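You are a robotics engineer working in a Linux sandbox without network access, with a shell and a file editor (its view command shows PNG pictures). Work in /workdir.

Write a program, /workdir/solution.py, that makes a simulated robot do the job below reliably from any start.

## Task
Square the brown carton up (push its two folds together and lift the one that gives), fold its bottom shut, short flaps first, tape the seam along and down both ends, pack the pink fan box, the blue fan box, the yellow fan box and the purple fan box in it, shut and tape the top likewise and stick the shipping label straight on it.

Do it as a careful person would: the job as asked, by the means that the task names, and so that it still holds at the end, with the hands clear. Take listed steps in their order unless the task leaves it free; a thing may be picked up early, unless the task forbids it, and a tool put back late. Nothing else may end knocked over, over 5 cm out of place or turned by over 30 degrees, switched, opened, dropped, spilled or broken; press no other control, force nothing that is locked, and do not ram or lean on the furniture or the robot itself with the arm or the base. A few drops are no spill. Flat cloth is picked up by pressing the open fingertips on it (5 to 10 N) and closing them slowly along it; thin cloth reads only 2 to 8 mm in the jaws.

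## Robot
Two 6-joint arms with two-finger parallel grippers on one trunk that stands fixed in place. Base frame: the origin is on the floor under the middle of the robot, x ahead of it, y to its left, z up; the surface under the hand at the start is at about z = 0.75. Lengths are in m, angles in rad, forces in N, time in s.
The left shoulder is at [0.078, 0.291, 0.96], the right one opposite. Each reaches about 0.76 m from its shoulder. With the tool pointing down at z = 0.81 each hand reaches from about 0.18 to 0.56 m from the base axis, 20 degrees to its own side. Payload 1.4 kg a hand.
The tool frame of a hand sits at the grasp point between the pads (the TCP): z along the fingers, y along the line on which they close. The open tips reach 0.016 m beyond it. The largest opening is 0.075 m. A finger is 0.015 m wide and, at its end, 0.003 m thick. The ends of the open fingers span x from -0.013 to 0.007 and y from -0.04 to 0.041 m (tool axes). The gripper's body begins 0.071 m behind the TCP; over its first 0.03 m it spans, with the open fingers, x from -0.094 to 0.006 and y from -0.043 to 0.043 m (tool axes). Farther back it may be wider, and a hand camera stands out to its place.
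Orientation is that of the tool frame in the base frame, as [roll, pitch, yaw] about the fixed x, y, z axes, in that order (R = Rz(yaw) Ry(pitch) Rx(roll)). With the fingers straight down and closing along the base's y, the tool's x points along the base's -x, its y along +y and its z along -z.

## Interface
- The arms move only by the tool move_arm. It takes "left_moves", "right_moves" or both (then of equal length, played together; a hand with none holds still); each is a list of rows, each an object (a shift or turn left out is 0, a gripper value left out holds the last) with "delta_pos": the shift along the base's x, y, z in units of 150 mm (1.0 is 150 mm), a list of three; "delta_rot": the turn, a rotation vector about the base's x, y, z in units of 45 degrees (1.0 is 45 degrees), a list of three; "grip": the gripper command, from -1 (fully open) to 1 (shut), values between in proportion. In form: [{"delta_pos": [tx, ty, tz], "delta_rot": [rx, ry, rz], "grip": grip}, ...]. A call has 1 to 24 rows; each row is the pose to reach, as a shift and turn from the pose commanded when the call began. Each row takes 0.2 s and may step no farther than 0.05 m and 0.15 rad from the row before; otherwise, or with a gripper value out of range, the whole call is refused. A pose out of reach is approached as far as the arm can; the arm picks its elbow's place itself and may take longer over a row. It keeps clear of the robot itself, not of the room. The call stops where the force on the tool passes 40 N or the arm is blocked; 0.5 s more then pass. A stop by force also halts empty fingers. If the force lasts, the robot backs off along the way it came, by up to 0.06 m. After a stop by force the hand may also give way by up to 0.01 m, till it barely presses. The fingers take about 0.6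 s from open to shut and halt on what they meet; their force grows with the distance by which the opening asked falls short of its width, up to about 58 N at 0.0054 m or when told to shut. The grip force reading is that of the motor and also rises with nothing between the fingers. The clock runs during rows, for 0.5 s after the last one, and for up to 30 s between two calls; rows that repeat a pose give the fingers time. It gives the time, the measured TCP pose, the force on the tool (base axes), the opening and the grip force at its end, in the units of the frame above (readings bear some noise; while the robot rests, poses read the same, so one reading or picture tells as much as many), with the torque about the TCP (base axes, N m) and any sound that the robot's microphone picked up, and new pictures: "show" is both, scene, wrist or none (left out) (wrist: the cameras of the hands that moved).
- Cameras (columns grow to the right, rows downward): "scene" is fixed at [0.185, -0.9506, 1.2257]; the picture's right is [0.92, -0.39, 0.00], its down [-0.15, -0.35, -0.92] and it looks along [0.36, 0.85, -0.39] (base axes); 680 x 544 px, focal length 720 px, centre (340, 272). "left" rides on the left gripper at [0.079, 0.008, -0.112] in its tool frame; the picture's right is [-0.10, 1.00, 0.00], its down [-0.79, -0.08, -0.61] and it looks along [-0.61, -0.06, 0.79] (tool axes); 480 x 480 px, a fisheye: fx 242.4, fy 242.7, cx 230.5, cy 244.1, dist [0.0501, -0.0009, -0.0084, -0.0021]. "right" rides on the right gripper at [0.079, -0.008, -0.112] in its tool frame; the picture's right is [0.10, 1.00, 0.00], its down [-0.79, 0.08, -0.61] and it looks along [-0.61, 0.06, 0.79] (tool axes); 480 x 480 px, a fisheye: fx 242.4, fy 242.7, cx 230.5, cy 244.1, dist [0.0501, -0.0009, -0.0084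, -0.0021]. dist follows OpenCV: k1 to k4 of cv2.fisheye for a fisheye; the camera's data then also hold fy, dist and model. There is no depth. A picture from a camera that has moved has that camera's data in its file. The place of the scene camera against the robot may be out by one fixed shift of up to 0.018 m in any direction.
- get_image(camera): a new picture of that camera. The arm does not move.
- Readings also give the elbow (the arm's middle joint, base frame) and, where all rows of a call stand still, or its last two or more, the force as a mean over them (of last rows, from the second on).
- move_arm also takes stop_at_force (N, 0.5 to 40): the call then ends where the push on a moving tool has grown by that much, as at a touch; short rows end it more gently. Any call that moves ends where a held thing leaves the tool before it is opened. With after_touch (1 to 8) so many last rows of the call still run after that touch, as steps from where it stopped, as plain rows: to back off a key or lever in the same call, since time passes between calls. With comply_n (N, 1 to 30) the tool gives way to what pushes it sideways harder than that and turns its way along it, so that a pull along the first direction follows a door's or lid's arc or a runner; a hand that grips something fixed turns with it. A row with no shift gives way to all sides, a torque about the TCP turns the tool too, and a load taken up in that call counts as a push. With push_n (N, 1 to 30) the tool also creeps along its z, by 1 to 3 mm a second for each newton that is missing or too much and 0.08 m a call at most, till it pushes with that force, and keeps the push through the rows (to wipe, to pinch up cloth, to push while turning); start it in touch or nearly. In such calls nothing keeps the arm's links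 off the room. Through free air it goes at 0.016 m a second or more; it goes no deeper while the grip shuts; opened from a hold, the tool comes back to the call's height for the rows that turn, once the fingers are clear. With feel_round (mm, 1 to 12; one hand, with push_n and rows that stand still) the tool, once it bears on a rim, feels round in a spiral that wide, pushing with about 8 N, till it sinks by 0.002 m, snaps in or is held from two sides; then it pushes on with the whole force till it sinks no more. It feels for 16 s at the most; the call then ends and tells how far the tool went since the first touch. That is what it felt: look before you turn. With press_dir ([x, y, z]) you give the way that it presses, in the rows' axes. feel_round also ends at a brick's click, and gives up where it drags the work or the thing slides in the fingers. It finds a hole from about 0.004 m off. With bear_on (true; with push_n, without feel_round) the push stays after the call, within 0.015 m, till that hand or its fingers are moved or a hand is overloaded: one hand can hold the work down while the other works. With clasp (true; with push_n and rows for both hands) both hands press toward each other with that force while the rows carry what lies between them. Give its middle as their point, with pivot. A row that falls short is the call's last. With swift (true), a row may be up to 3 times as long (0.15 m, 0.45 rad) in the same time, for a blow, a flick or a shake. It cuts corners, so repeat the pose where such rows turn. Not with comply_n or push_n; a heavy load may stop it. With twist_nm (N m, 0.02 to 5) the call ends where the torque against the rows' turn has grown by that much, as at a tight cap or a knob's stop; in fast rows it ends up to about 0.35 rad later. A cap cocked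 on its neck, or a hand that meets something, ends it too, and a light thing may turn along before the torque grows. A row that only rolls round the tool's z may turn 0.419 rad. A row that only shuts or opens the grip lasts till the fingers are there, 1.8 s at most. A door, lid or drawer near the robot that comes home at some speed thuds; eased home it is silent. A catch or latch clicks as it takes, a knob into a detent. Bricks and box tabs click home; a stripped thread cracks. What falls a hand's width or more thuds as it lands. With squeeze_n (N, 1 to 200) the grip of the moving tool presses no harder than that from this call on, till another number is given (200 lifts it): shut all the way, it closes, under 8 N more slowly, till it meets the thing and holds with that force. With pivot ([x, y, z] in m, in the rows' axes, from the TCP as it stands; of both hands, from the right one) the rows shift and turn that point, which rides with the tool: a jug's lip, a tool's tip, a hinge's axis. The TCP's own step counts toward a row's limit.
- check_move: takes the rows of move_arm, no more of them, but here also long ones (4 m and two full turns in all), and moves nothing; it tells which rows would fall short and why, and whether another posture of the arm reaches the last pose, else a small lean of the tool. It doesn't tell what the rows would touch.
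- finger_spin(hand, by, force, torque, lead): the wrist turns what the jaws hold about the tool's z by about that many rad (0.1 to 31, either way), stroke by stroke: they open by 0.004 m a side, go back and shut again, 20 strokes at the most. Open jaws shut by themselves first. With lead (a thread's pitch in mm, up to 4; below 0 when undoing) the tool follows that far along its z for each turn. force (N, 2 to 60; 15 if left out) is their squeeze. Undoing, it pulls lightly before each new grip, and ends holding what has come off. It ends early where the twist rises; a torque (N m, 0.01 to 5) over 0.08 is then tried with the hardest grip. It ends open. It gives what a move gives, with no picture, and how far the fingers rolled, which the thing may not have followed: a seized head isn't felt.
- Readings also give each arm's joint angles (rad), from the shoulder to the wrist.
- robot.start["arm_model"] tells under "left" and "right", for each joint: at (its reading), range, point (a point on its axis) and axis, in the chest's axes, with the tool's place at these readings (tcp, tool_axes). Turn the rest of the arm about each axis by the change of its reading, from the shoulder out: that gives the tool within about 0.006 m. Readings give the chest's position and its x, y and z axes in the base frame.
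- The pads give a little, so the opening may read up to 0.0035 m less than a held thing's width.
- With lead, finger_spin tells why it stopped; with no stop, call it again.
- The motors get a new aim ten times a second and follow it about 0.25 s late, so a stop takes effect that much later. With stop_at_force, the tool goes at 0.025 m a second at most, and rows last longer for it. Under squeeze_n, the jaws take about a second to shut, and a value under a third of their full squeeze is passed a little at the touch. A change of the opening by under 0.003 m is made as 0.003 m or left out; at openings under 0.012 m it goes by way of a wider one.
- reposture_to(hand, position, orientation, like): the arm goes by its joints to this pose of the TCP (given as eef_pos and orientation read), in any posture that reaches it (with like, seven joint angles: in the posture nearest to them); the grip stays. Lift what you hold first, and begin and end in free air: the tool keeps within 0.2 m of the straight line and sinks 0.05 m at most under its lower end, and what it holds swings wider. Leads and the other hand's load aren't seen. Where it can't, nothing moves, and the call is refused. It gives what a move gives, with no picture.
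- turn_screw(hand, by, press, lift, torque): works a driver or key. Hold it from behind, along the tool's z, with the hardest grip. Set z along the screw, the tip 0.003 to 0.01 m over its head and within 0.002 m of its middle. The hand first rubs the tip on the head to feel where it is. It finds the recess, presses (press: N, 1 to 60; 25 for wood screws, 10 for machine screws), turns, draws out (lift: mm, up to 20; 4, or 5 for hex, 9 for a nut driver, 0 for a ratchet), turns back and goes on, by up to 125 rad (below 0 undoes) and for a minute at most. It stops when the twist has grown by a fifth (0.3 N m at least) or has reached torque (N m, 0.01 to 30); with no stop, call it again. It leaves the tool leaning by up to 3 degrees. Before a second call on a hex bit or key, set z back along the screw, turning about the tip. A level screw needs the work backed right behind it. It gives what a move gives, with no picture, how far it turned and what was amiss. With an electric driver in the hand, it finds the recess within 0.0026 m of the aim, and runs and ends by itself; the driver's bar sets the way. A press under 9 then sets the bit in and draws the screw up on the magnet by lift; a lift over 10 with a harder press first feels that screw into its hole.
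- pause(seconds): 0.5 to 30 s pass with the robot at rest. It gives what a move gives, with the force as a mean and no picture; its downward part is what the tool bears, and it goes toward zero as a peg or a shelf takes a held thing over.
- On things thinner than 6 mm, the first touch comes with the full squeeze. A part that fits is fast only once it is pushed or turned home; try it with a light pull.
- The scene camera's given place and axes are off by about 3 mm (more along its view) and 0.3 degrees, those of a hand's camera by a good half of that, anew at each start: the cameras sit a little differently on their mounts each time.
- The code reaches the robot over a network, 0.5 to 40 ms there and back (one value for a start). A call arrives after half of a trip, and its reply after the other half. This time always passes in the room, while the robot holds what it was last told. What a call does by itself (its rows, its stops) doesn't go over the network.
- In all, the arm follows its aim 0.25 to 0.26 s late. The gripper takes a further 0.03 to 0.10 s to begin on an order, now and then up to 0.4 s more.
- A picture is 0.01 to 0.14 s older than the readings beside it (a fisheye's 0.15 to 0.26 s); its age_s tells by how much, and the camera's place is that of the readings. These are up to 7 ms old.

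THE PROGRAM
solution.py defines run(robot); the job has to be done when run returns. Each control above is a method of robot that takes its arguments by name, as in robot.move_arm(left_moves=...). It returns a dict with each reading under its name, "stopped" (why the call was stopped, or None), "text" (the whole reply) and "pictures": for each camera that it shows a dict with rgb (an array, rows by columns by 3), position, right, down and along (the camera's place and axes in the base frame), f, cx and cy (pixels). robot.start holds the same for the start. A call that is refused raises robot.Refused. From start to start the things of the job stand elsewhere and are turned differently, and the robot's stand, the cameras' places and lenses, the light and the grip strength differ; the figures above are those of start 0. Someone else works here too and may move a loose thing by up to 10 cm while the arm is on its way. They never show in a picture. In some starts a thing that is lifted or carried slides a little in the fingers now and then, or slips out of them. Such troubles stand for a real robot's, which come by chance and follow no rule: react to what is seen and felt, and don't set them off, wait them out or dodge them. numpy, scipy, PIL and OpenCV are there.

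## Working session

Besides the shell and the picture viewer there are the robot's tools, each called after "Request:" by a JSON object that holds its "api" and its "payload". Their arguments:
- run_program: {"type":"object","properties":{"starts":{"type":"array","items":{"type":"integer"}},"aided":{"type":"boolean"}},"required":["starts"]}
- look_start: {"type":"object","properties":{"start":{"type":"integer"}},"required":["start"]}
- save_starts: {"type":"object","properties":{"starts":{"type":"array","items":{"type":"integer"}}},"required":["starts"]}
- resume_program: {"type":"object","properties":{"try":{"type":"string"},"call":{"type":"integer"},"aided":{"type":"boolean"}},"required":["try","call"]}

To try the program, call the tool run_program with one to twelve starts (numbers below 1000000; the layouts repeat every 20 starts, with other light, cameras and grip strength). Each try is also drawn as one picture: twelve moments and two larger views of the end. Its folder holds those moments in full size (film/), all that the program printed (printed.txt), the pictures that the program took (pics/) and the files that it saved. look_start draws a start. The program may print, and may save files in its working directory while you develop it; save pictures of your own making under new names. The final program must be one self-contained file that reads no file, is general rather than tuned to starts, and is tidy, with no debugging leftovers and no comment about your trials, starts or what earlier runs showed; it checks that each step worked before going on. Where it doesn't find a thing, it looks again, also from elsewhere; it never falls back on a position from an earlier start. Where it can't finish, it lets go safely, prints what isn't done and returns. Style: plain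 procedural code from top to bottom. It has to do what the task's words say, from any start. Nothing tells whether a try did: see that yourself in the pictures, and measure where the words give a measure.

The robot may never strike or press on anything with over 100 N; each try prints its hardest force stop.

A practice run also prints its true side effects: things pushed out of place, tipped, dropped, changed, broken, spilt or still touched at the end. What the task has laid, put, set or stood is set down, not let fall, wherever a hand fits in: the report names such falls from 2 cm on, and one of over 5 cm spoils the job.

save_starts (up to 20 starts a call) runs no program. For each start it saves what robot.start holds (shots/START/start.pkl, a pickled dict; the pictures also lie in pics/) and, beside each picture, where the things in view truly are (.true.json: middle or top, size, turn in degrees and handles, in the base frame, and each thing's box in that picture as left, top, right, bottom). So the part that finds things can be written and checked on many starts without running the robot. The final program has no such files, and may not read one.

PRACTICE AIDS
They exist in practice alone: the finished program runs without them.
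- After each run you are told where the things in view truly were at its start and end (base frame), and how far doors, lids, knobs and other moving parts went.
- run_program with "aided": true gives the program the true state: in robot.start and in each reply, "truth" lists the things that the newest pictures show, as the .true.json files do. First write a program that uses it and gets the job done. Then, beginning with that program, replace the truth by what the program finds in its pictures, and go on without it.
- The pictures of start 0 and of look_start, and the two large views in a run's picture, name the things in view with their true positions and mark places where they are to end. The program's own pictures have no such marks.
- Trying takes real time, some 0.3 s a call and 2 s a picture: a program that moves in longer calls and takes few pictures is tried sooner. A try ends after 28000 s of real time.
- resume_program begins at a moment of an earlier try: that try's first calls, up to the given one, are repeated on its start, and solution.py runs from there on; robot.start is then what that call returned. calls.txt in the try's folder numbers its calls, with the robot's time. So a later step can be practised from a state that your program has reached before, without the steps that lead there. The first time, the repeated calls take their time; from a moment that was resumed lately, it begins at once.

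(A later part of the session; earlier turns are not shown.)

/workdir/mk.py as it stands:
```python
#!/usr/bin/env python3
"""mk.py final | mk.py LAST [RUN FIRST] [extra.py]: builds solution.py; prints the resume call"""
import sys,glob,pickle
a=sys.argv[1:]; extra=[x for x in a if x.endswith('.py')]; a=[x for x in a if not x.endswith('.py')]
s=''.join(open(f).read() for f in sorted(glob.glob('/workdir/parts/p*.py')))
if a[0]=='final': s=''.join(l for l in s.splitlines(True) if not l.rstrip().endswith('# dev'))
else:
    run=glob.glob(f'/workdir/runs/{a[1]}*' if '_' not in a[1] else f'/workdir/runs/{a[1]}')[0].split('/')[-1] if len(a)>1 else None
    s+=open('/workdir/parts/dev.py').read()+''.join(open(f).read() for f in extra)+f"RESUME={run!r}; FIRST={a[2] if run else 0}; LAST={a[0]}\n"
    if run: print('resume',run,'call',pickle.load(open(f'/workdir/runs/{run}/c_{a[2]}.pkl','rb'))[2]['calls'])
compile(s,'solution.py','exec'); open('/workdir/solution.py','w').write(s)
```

View /workdir/pics/a.png

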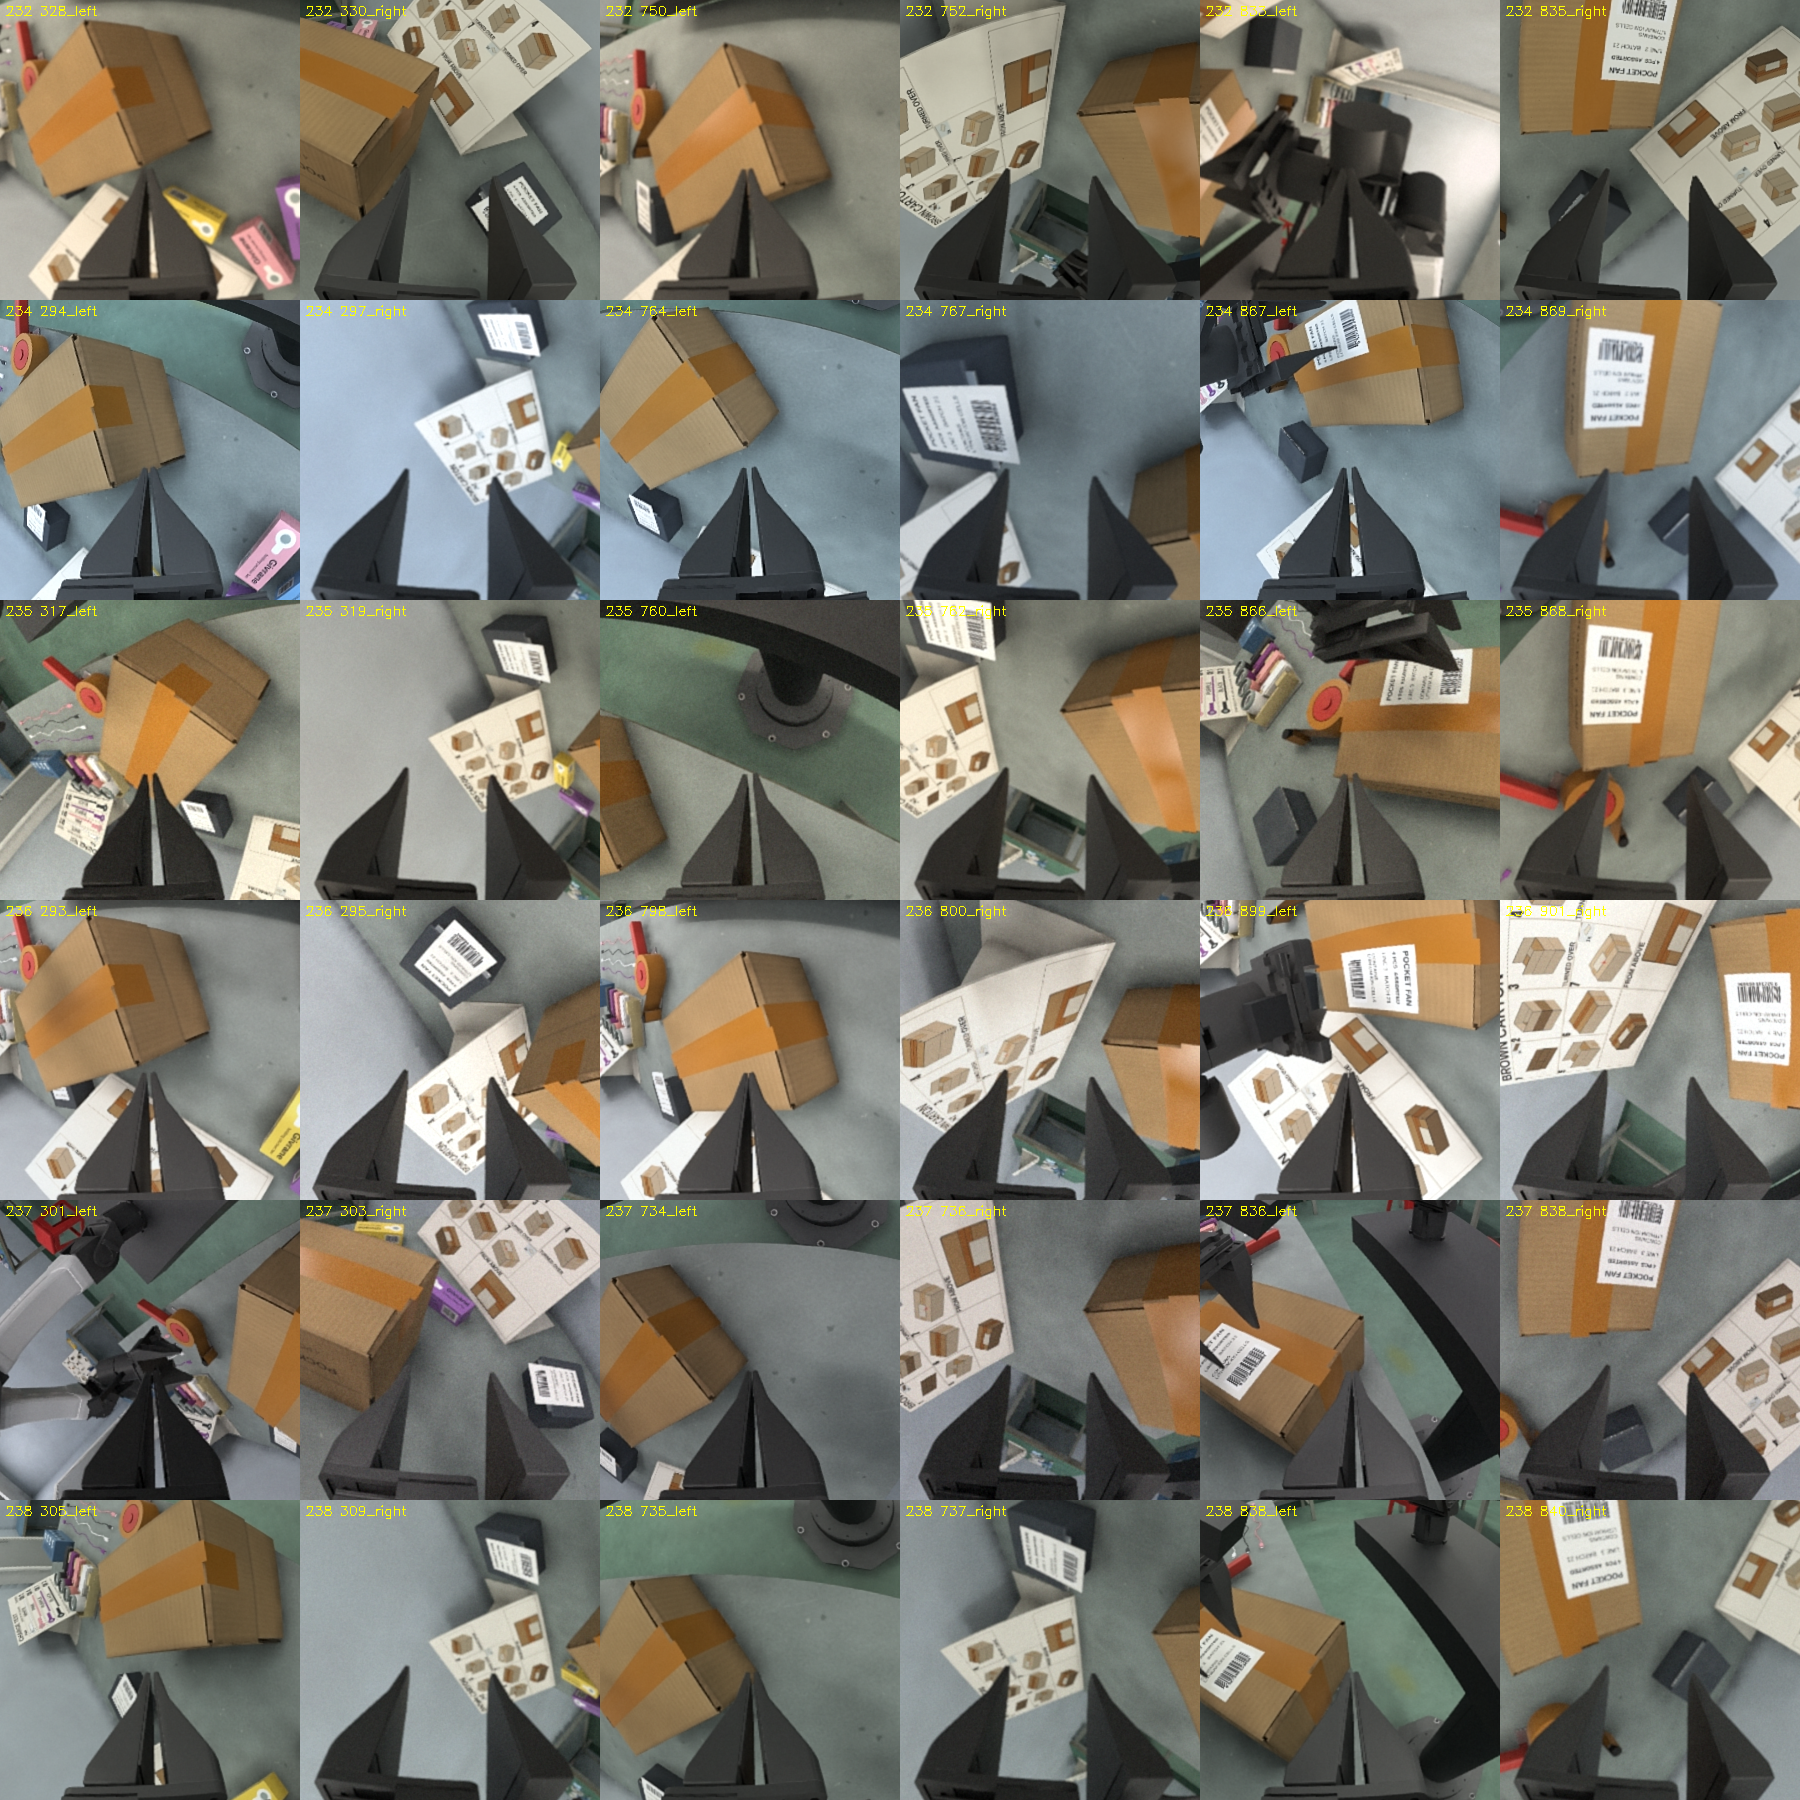

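View /workdir/pics/b.png

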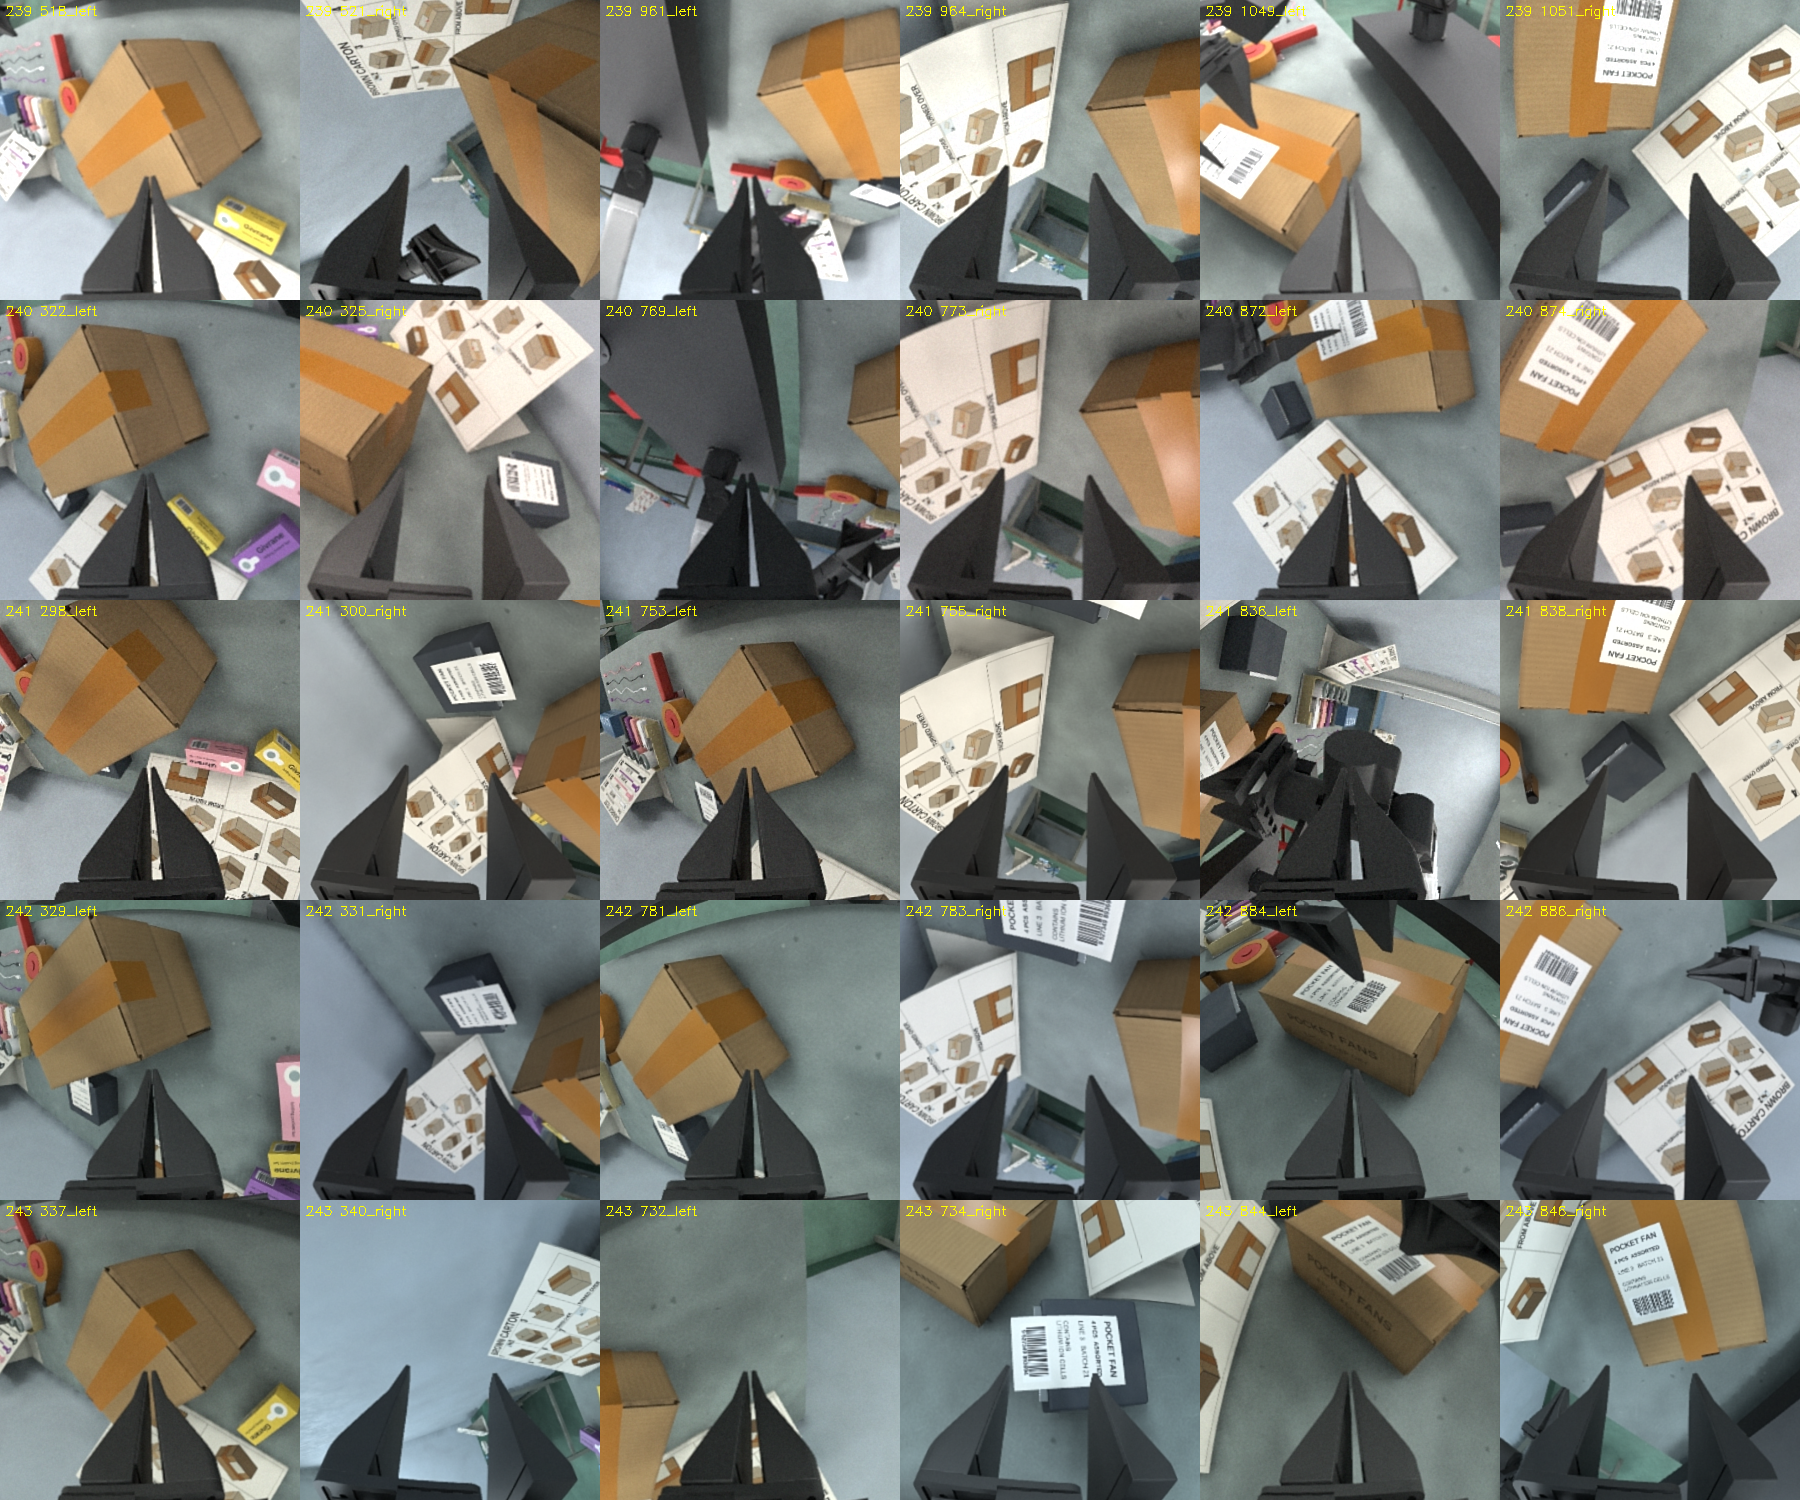

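```bash
cd /workdir; rm -f pics/a.png pics/b.png; cat > fin3.py <<'E'
import sys,glob,cv2,numpy as np,os
def lab(f,crop):
    im=cv2.imread(f)[crop].copy(); cv2.putText(im,f.split('/')[1][-3:]+' '+os.path.basename(f)[:-4],(5,15),0,.45,(0,255,255),1); return im
R=np.s_[40:380,240:480]; L=np.s_[40:380,0:240]
S=[(234,'297_right',R),(234,'767_right',R),(235,'319_right',R),(235,'760_left',L),(237,'301_left',R),(238,'309_right',R),(238,'737_right',R),(240,'769_left',R),(243,'340_right',R),(243,'732_left',L),(241,'755_right',R),(242,'783_right',R)]
ims=[lab(f'runs/080_start{s}/pics/{n}.png',c) for s,n,c in S]
cv2.imwrite('pics/a.png',np.vstack([np.hstack(ims[:6]),np.hstack(ims[6:])]))
ims=[]
for run in sorted(glob.glob('runs/080*')):
    if 'The carton is packed' not in open(run+'/printed.txt').read(): continue
    P=sorted((int(os.path.basename(f).split('_')[0]),f) for f in glob.glob(run+'/pics/*.png') if 'scene' not in f)
    best=None
    for n,f in P[len(P)*6//10:]:
        h=cv2.cvtColor(cv2.imread(f),cv2.COLOR_BGR2HSV)
    k=[k for k in range(len(P)//2,len(P)-12) if P[k+1][0]-P[k][0]>=40][0]
    ims.append(cv2.resize(lab(P[k][1],np.s_[0:400,40:440]),(300,300),interpolation=cv2.INTER_AREA))
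ims.append(ims[0]*0)
cv2.imwrite('pics/b.png',np.vstack([np.hstack(ims[k:k+4]) for k in (0,4,8)]))
E
python3 fin3.py; grep -hv "move_arm$\|get_image$" runs/080_start239/calls.txt | head -20; for s in 239 233 236; do ls runs/080_start$s/pics | grep png | sort -n | sed 's/.png//;s/_left/L/;s/_right/R/' | tr '\n' ' '; echo; done
```

```text
297 584.9 s pause
365 742.8 s pause
800 1629.6 s pause
000L 000R 000_scene 005L 008L 011L 015L 019L 022L 026L 029L 033L 037R 040R 042R 045R 049R 053R 056R 058R 062R 071L 084L 086L 091R 108R 117L 117R 135L 137R 140R 142R 145R 146L 147L 148L 149L 156L 156R 176L 178R 180R 182R 185R 186L 187L 188L 190L 191L 200L 200R 219L 222R 224R 226R 228R 229L 230L 231L 232L 241L 241R 258L 260R 263R 265R 267R 268L 269L 270R 272R 273L 282L 282R 301L 303R 305R 307R 310R 311L 312L 313L 314L 322L 322R 345L 347R 349L 351R 366L 368R 370L 372R 385L 388R 391L 393R 416L 418R 420L 422R 451R 453R 455R 457R 462R 472R 508R 510L 512R 514L 516R 518L 521R 523R 537L 539R 541L 543R 557L 560R 563L 565R 590L 592R 594L 598R 619L 621R 623L 625R 632L 634L 639L 645L 652R 670R 677R 693R 698L 713L 720R 737R 741L 747L 761L 768R 785R 794L 809L 816R 834R 836L 838R 840L 842R 895R 897R 899R 901R 904R 913R 949R 951L 953R 956L 958R 961L 964R 967R 968R 977L 979L 982L 984L 993L 1049L 1051R 
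000L 000R 000_scene 005L 007L 010L 014L 018L 021L 025L 028L 032L 036R 039R 041R 044R 048R 052R 055R 057R 062R 074L 092L 102L 102R 126L 128R 131L 133R 139R 152R 168L 170R 172L 175R 192L 195R 197L 199R 227L 230R 232L 234R 263R 266R 268R 270R 275R 287R 289R 292R 301R 303R 306R 317L 319R 321L 323R 325R 327R 329R 330L 332L 333R 335R 336L 338L 340R 342L 344R 372R 374R 377R 379R 381R 383R 386R 397L 399R 401L 403R 406R 409R 411R 412L 413L 414R 416R 418R 420R 422R 424L 426L 428R 430L 432R 458R 460R 462R 465R 467R 469R 471R 485L 487R 489L 491R 493R 495R 498R 499L 500L 503L 504R 506R 508R 510R 512R 516R 
000L 000R 000_scene 005L 008L 011L 015L 019L 022L 026L 029L 033L 037R 040R 042R 045R 049R 053R 056R 058R 062R 072R 087R 094L 094R 118L 120R 123L 125R 130R 143R 159L 162R 164L 166R 190L 192R 194L 196R 225R 227R 230R 232R 235R 247R 282R 284L 286R 288L 290R 293L 295R 310L 312R 314L 316R 331L 333R 335L 337R 358L 360R 362L 364R 379L 382R 385L 387R 400L 402R 404L 406R 418L 420R 422L 424R 448L 450R 452L 454R 460R 462R 468L 470L 474R 476R 480L 483L 488R 494R 496R 499R 518R 524L 537L 544R 561R 566L 580L 587R 606R 616L 630L 637R 657R 659L 661R 663L 665R 678L 680R 682L 684R 733R 735R 737R 739R 742R 753R 788R 790L 792R 794L 796R 798L 800R 803R 816R 819R 820R 830L 832L 834L 836L 845L 899L 901R 
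```

View /workdir/pics/a.png

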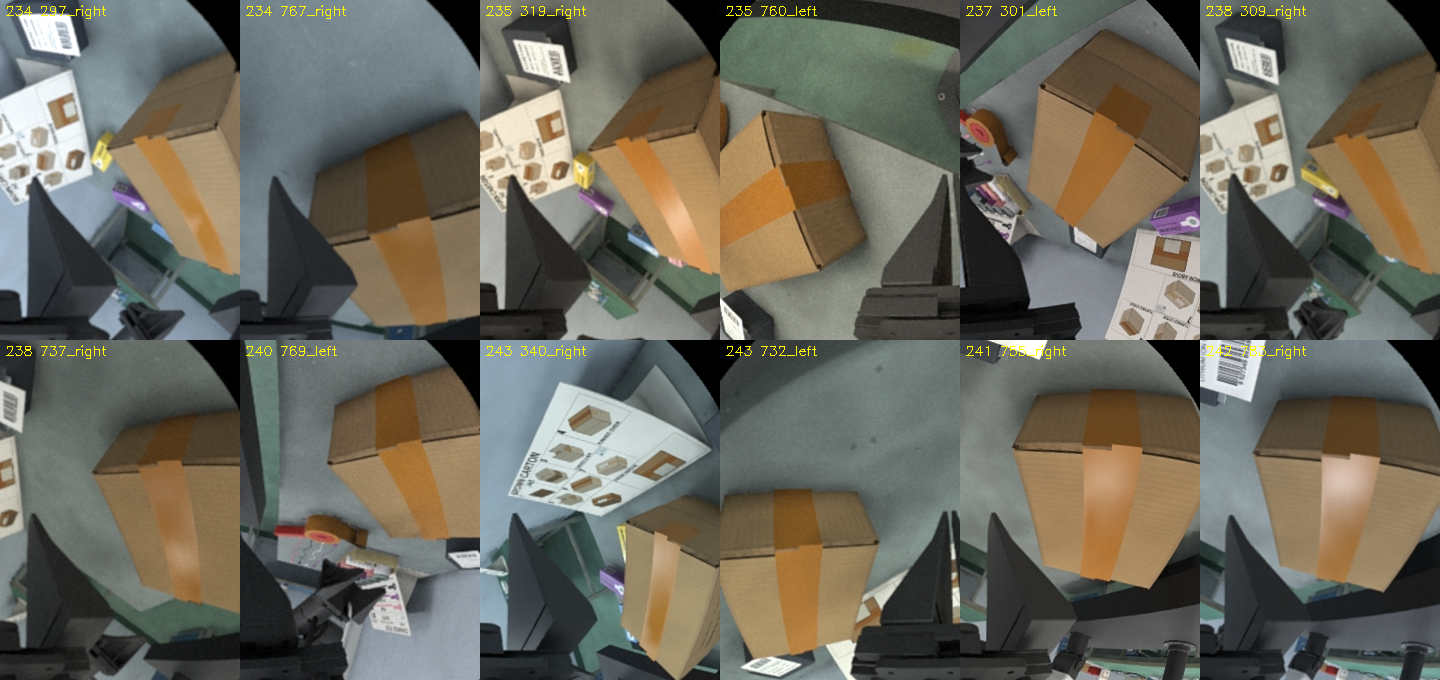

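View /workdir/pics/b.png

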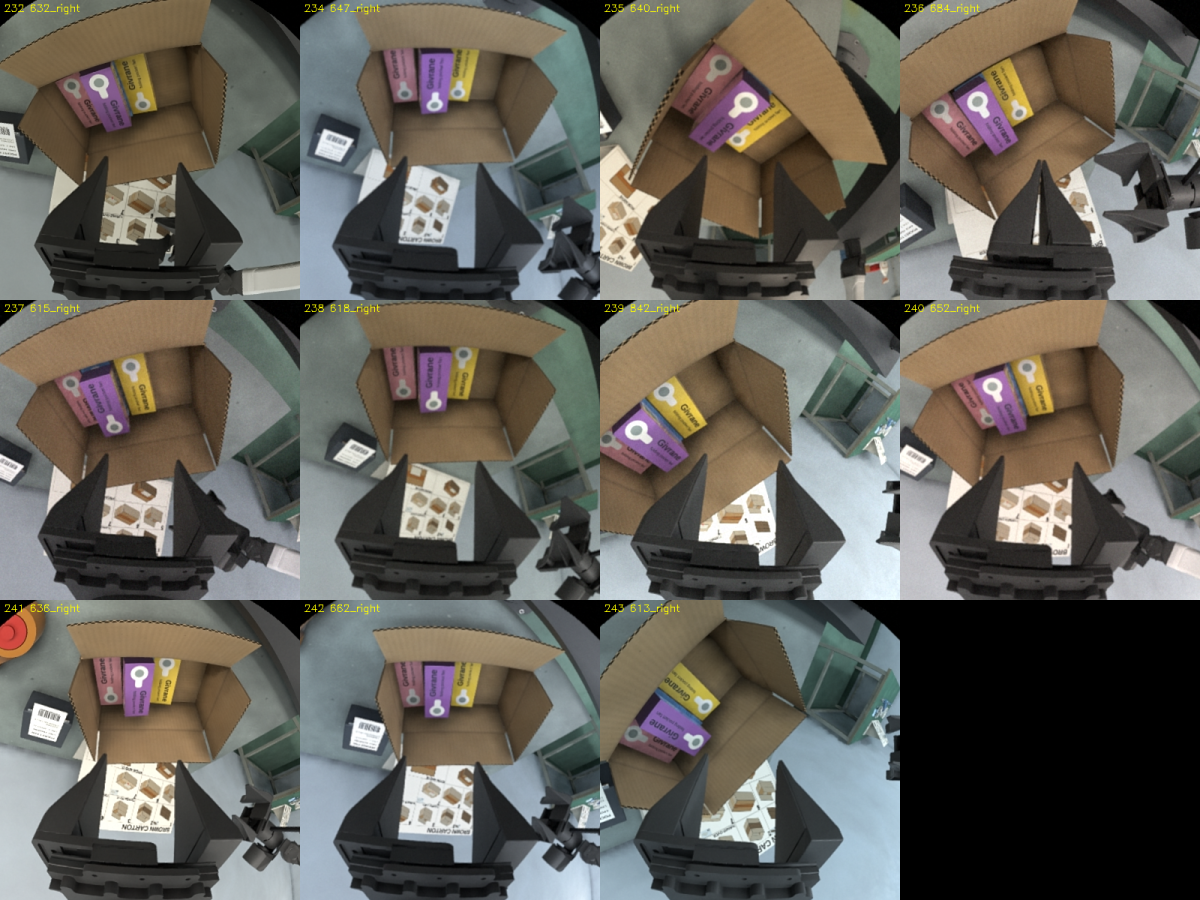

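```bash
cd /workdir; rm -f pics/a.png pics/b.png; cat > sh.py <<'E'
import sys,cv2,numpy as np
# sh.py out cols size run:pics...
out,cols,size=sys.argv[1],int(sys.argv[2]),int(sys.argv[3]); ims=[]
for a in sys.argv[4:]:
    if '_start' in a: run=a; continue
    f=f'runs/{run}/pics/{a[:-1]}_{dict(L="left",R="right")[a[-1]]}.png'
    im=cv2.resize(cv2.imread(f)[:400],(size,size*400//480),interpolation=cv2.INTER_AREA); cv2.putText(im,run[-3:]+' '+a,(5,15),0,.45,(0,255,255),1); ims.append(im)
while len(ims)%cols: ims.append(ims[0]*0)
cv2.imwrite(f'pics/{out}.png',np.vstack([np.hstack(ims[k:k+cols]) for k in range(0,len(ims),cols)]))
E
python3 sh.py a 4 400 080_start233 270R 275R 287R 289R 292R 301R 303R 306R; python3 sh.py b 5 320 080_start239 117L 117R 135L 137R 156L 176L 178R 200L 219L 222R 241L 258L 260R 282L 301L 322L 345L 347R 366L 368R; sed -n '/^def square_up/,/^def /p' parts/p*.py | head -60; grep -n "^def " parts/p6*.py parts/p5*.py
```

```text
def square_up():
    for tries in attempts('square the carton'):
        flat = things['carton']
        if opened() or raise_fold((.005, .003, .007)[tries % 3]) and carton_shows(shears=True):
            return
        things['carton'] = find_flat(look_around(corners_of(flat.blocks[0]), 60), [flat.place])[0]
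        find_loose_things()
        make_room()


# ---------------------------------------------------------------- carrying the carton between both hands

CLASP = 7.


def carried(carton, side, roll, swing, place):
parts/p6_clasp.py:8:def carried(carton, side, roll, swing, place):
parts/p6_clasp.py:18:def clasp_options(hand, carton, side, offset, way, blocks, spread):
parts/p6_clasp.py:46:def clasp_plans(carton, side, roll, swing, place):
parts/p6_clasp.py:61:def carry_carton(plan):
parts/p6_clasp.py:87:def turn_carton(sides, roll, yaws):
parts/p6_clasp.py:105:def stand_up():
parts/p6_clasp.py:112:def to_work(slack=3):
parts/p6_clasp.py:121:def top_height():
parts/p6_clasp.py:137:def flip():
parts/p5_carton.py:11:def carton_at(at, R, shear=90, upper=(0, 0, 0, 0), lower=(0, 0, 0, 0)):
parts/p5_carton.py:26:def update_carton(**changes):
parts/p5_carton.py:32:def on_table(carton, x, y, R, **changes):
parts/p5_carton.py:39:def find_carton(known, views, flaps=(), shears=False):
parts/p5_carton.py:57:def carton_shows(flaps=(), shears=False, others=()):
parts/p5_carton.py:74:def see_carton(**doubts):
parts/p5_carton.py:83:def squaring_options(flat, hand, blocks):
parts/p5_carton.py:94:def raising_pose(hinge, C, R, angle):
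parts/p5_carton.py:101:def span():
parts/p5_carton.py:105:def raise_fold(height):
parts/p5_carton.py:170:def square_up():
```

View /workdir/pics/a.png

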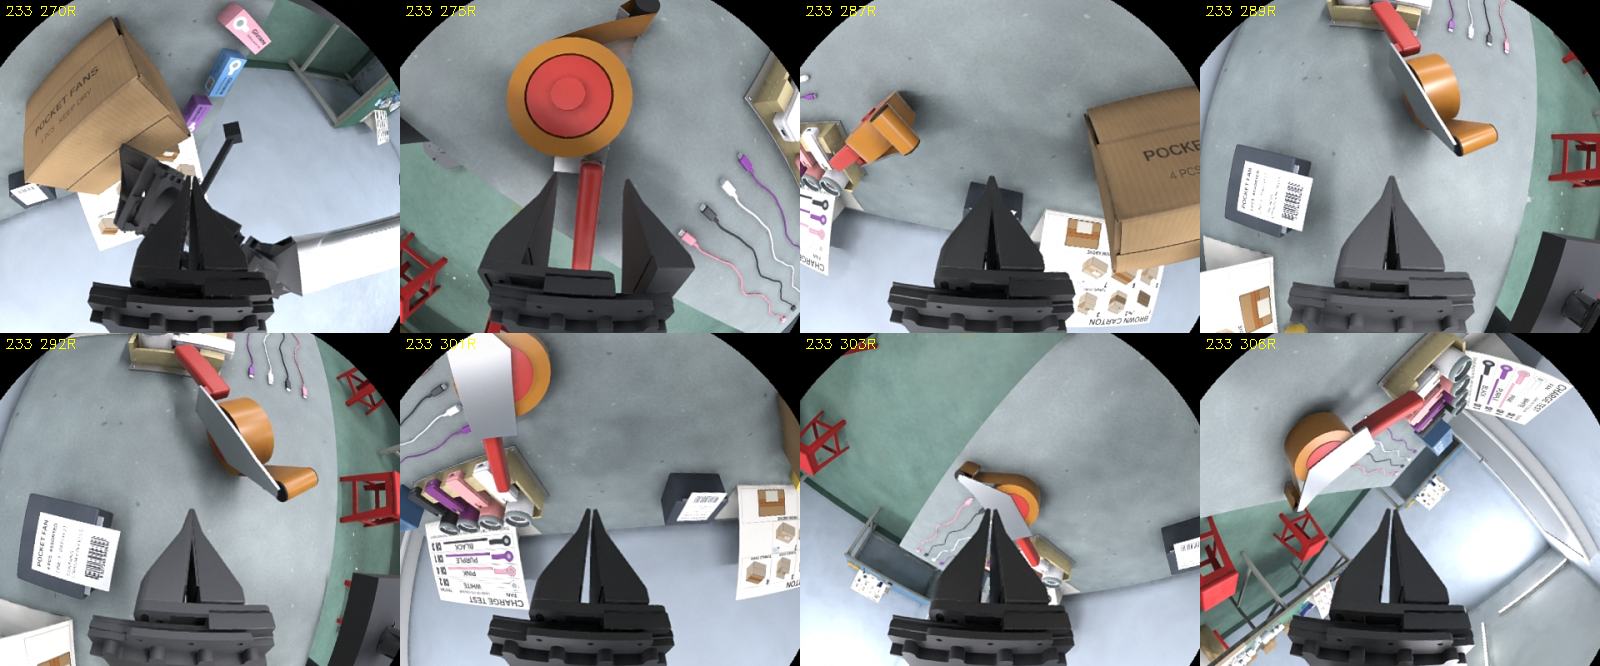

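View /workdir/pics/b.png

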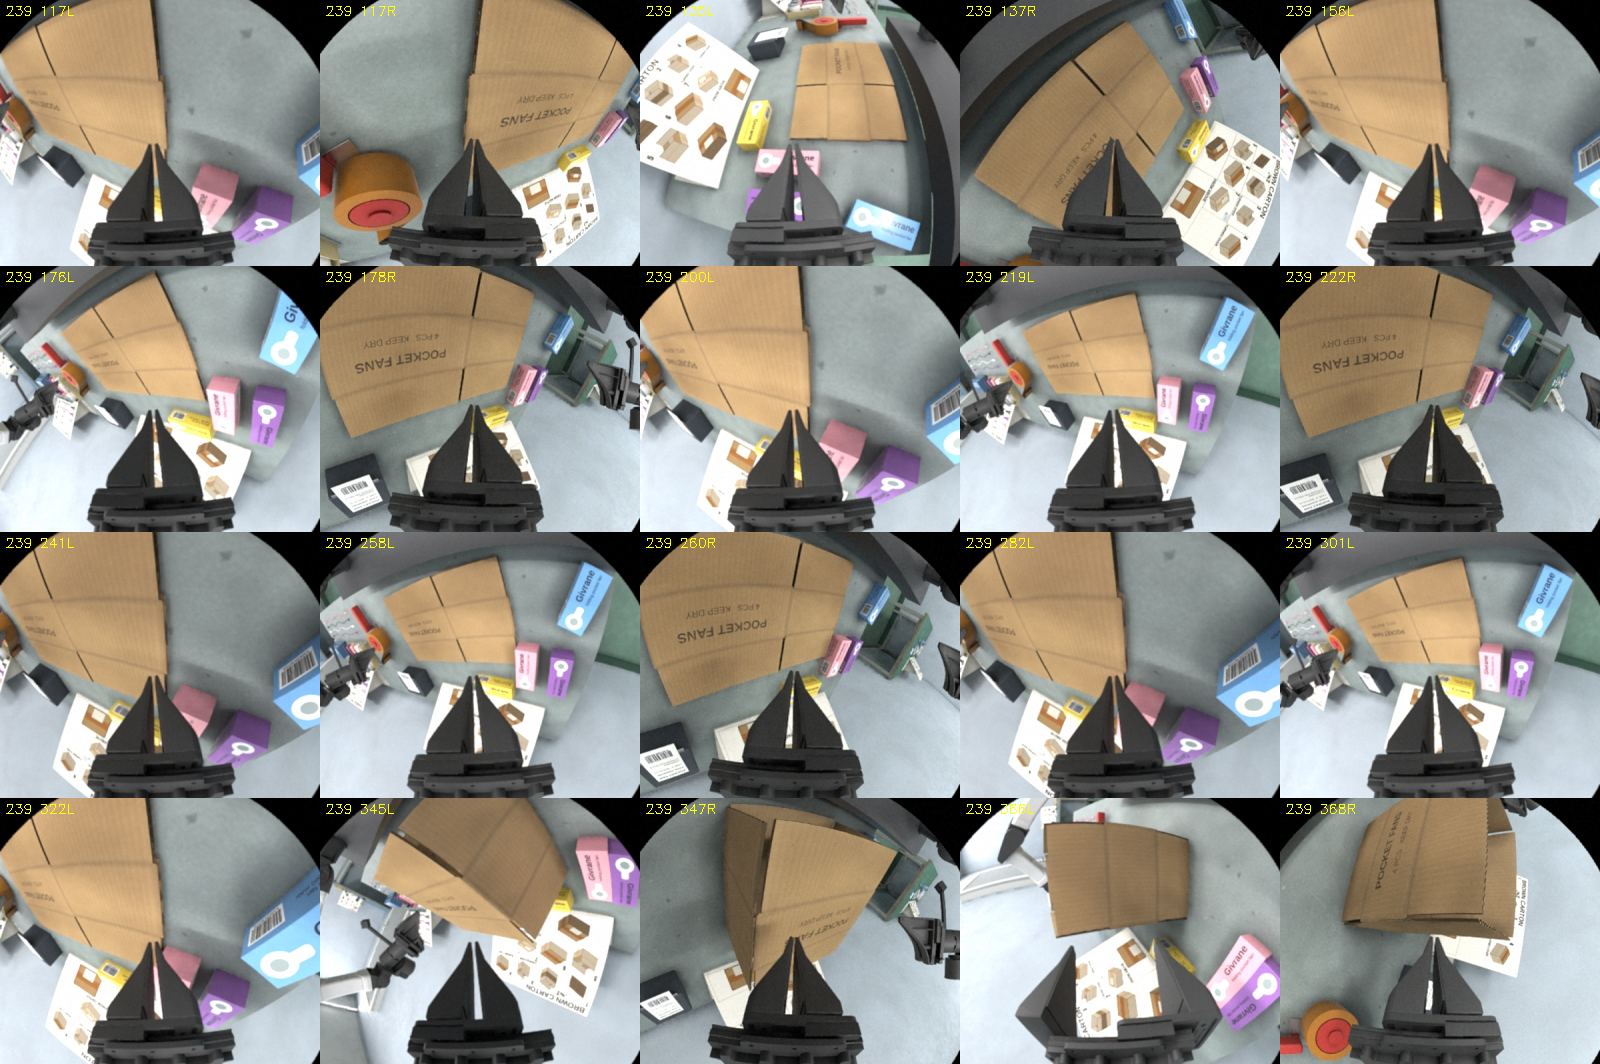

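```bash
cd /workdir; sed -n 80,180p parts/p5*.py; grep -n -A8 "^def attempts" parts/p*.py; cat parts/dev.py; ./mk.py 2
```

```text
# ---------------------------------------------------------------- squaring up

def squaring_options(flat, hand, blocks):
    """Shut fingertips, leaning outward, at one of the two folds."""
    s = SIDE[hand]
    for x, lean, pitch in product((0, -.015, .015, -.03, .03), (30, 26), (15, 5, 25, 35)):
        R = flat.R @ Rx(-s * lean) @ Ry(-pitch) @ DOWN
        poses = [(flat.at + flat.R @ [x, s * (FLAT[1] / 2 + out), z], R) for out, z in ((.008, .05), (.008, 0), (-.01, 0))]
        if hand == 'right':
            poses += [raising_pose(poses[1][0] + flat.R @ [0, .18, 0], flat.R, R, angle) for angle in (45, 90, 135)]
        yield option(hand, poses, blocks, x=x, bonus=(lean - 30) / 1000 - abs(x) / 8 - abs(pitch - 15) / 3000)


def raising_pose(hinge, C, R, angle):
    """The right fingertips while the wall that they lift stands at this angle; they slip under its edge on the way."""
    under = np.interp(angle, [25, 55], [0, .02])
    slope = max(angle, 60)
    return hinge + C @ [0, -.172 * cos(angle) + under * cos(slope), .172 * sin(angle) - under * sin(slope)], R


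def span():
    return np.linalg.norm(pose('left')[0] - pose('right')[0])


def raise_fold(height):
    """Pushes the two folds together, with the right fingertips at this height, and lifts the fold that gives."""
    flat = things['carton']
    C = flat.R
    pairs = pairings(*[squaring_options(flat, hand, obstacles('carton')) for hand in HANDS])
    plan = best_of([pair for pair in pairs if abs(pair.left.x - pair.right.x) < .02], 'push the folds')
    take_places(plan.left, plan.right)
    settle(*HANDS)
    seen, match = find_flat(snap(*HANDS), [flat.place])
    say('hover', I((seen.place - flat.place) * [1000, 1000, 1]), '%.2f' % match)  # dev
    if match > .5 and np.linalg.norm(seen.at - flat.at) > .02:
        return False
    left, right = plan.left.poses[1], plan.right.poses[1]
    move(.01, left=shifted(left, .01 * UP), right=shifted(right, .01 * UP))
    move(.002, left=shifted(left, -.005 * UP), right=shifted(right, -.005 * UP))
    ground = {hand: pose(hand)[0][2] - TABLE for hand in HANDS}
    note('touch', I(list(ground.values()), 1000), plan.left.x, plan.right.x, I(plan.room, 1000))  # dev
    if max(ground.values()) > .011:
        move(.01, left=plan.left.poses[0], right=plan.right.poses[0])
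        return False
    left, right = shifted(left, ground['left'] * UP), shifted(right, (ground['right'] + height) * UP)
    for _ in range(4):
        move(.01, left=left, right=right)
        move(.004, left=shifted(left, C @ [0, -.012, 0]), right=shifted(right, C @ [0, .018, 0]))
        miss = right[0][2] - pose('right')[0][2]
        note('miss', I(miss, 1e4), I(span(), 1000))  # dev
        if abs(miss) < .001:
            break
        arms['right'].trim = arms['right'].trim + miss * UP
    left, right = [(pose(hand)[0], R) for hand, (_, R) in zip(HANDS, (left, right))]
    hinge = right[0] + C @ [0, .172, -.006]

    def push(angle, force):
        along = force * C @ unit([0, .244 + .172 * cos(angle), -.172 * sin(angle)])
        move(.01, left=(*left, along * [-1, -1, .3] - 2 * UP), right=(*raising_pose(hinge, C, right[1], angle), along))
        note(angle, force, I(span(), 1000), I(C.T @ (pose('left')[0] - left[0]), 1000), I(C.T @ (pose('right')[0] - arms['right'].goal[0]), 1000))  # dev
        return np.linalg.norm(felt('right')) > force / 2

    gives = False
    if push(2, 5) and push(3, 10):
        width = span()
        for force in (12, 15, 18, 21):
            if not push(32, force):
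                break
            gives = span() < width - .009
            if gives:
                break
    if gives:
        for angle, force in ((45, 6), (60, 2), (75, 1), (92, 0)):
            push(angle, force)
    else:
        push(32, 0)
    move(left=shifted(left, C @ [0, .02, 0] - .07 * left[1][:, 2]))
    move(left=shifted(arms['left'].goal, C @ [0, .1, .03]))
    if gives:
        move(.015, right=[raising_pose(hinge, C, right[1], angle) for angle in (105, 120, OVERBEND)])
        wait(10)
        note('over')  # dev
        move(.015, right=[raising_pose(hinge, C, right[1], angle) for angle in (120, 105, 90, 75)])
        note('back')  # dev
        things['carton'] = on_table(carton_at(NONE, C), *(hinge + C @ [-plan.right.x, .11, 0])[:2], C @ Ry(-90), shear=82)
    move(right=shifted(arms['right'].goal, C @ [0, -.05, .03]))
    return gives


def square_up():
    for tries in attempts('square the carton'):
        flat = things['carton']
        if opened() or raise_fold((.005, .003, .007)[tries % 3]) and carton_shows(shears=True):
            return
        things['carton'] = find_flat(look_around(corners_of(flat.blocks[0]), 60), [flat.place])[0]
        find_loose_things()
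        make_room()
parts/p0_head.py:35:def attempts(what, count=6):
parts/p0_head.py-36-    """Counts the tries at a step, and gives up after the last one."""
parts/p0_head.py-37-    yield from range(count)
parts/p0_head.py-38-    raise Stuck('failed to ' + what)
parts/p0_head.py-39-
parts/p0_head.py-40-
parts/p0_head.py-41-# ---------------------------------------------------------------- geometry
parts/p0_head.py-42-
parts/p0_head.py-43-def vec(*values):
import pickle, os, traceback, time, copy
np.set_printoptions(precision=3, suppress=True, linewidth=200)
DEV = Record(calls=0, log=[], T={}, gauge=np.zeros(3), step='', kept=0)
def I(v, k=1): return ','.join('%.0f' % (x * k) for x in np.ravel(v))
def say(*a):
    with open('dev.txt', 'a') as f: print('#%d' % DEV.calls, *a, file=f)
def variant(): return int(os.getcwd().split('start')[-1].split('_')[0]) // 20
class Spy:
    def __init__(s, r): s.r = r; s.start = r.start; s.Refused = r.Refused
    def __getattr__(s, n):
        def f(**k):
            t0 = time.time(); r = getattr(s.r, n)(**k); DEV.calls += 1; t0 = time.time() - t0
            if t0 > 40:
                say('!! SLOW %.0f' % t0); DEV.slow = getattr(DEV, 'slow', 0) + t0
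                if DEV.slow > 700: raise RuntimeError('slow')
            for t in r.get('truth', []) or []: DEV.T[t['name'].replace('brown carton ', '')] = dict(t, call=DEV.calls)
            DEV.log.append({a: b for a, b in r.items() if a != 'pictures'} | {'call': DEV.calls, 'step': DEV.step})
            if r.get('stopped'): say('STOP', r['stopped'][:150])
            if r.get('heard'): say('heard', r['heard'])
            for l in r.get('text', '').split('\n'):
                if 'out of reach' in l or 'leant' in l: say('!!', l[:12], l[-90:])
            return r
        return f
def keep(tag, views, extra=None):
    V = [Record(**{k: cv2.imencode('.png', x)[1] if k == 'rgb' else x for k, x in vars(v).items() if k not in ('colour', 'share', 'trust', 'hidden')}) for v in views]
    pickle.dump(dict(views=V, arms=arms, things=things, T=DEV.T, gauge=DEV.gauge, extra=extra, call=DEV.calls), open('k%04d_%s.pkl' % (DEV.calls, tag), 'wb'))
def true_carton(T=None):
    T = T or DEV.T
    if not all(n in T for n in ('left wall', 'right wall', 'back wall')): return None
    l, r = np.array(T['left wall']['centre']), np.array(T['right wall']['centre']); y = unit(l - r)
    ax = -np.array(T['left wall']['axis']); x = unit(ax - y * (ax @ y))
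    return (l + r) / 2 + DEV.gauge, np.column_stack([x, y, np.cross(x, y)])
def note(*tag):
    c = true_carton(); T = DEV.T
    say(*tag, *(('C', I(c[0], 1000), 'y%.0f/%.0f up%.0f' % (heading(c[1][:, 1]) - 90, np.degrees(np.arcsin(c[1][2, 1])), np.degrees(np.arccos(np.clip(c[1][2, 0], -1, 1)))), '' if T['left wall']['call'] == T['right wall']['call'] == DEV.calls else 'old') if c else ()),
        ' '.join('%s%.0f' % (''.join(w[0] for w in n.split()[:2]), t['now']) for n, t in sorted(T.items()) if 'now' in t and abs(t['now']) > 3.5 and ('flap' in n or n == 'left wall')),
        'F', I(link.reply['left_force']), I(link.reply['right_force']))
def where(e): return ' '.join('%s:%d' % (f.name, f.lineno) for f in traceback.extract_tb(e.__traceback__)[1:] if f.name not in ('succeeds', 'carry_out', 'attempts', 'best_of'))
def load_pose(hand):
    (p, R), grasp = pose(hand), arms[hand].load.grasp
    return p - R @ grasp[1].T @ grasp[0], R @ grasp[1].T
def run(robot):
    connect(Spy(robot)); names = [s[1].__name__ for s in STEPS]
    if RESUME:
        a, t, d, extra = pickle.load(open(f'/workdir/runs/{RESUME}/c_{FIRST}.pkl', 'rb')); arms.update(a); things.update(t); vars(DEV).update(d); DEV.log = []; vars(link).update(extra)
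        for h in HANDS:
            vars(arms[h]).setdefault('taken', None); link.gun_home = link.gun_home or things['gun']
            if behind(h) > .007: say('REPLAY OFF', h, I(behind(h), 1000)); arms[h].goal[2].any() or resync(h)
    try:
        for k in range(FIRST, min(LAST + 1, len(STEPS)) + 1):
            pickle.dump((arms, things, {**vars(DEV), 'log': []}, {a: b for a, b in vars(link).items() if a not in ('robot', 'reply')}), open(f'c_{k}.pkl', 'wb'))
            if k > min(LAST, len(STEPS) - 1): break
            DEV.step = names[k]; say('==', k, names[k], 't=%.0f' % link.reply['t'])
            if not carry_out(STEPS[k][1]) and names[k] != 'put_gun_back': say('FAIL'); break
        say('END t=%.0f' % link.reply['t'])
    except Exception as e:
        say('FAIL', type(e).__name__, e, where(e))
    pickle.dump(DEV.log, open('log.pkl', 'wb'))
def lag(*tag): note(*tag, *['d' + I(things['carton'].R.T @ (pose(h)[0] - arms[h].goal[0]), 1000) for h in HANDS])
def true_gun():
    t = DEV.T.get('red tape gun')
    if not t or t['call'] != DEV.calls or not arms['right'].load: return ''
    at, R = load_pose('right')
    return 'h' + I(R.T @ (np.array(t['handles'][0]) + DEV.gauge - at) - HANDLE_AT, 1000)
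```

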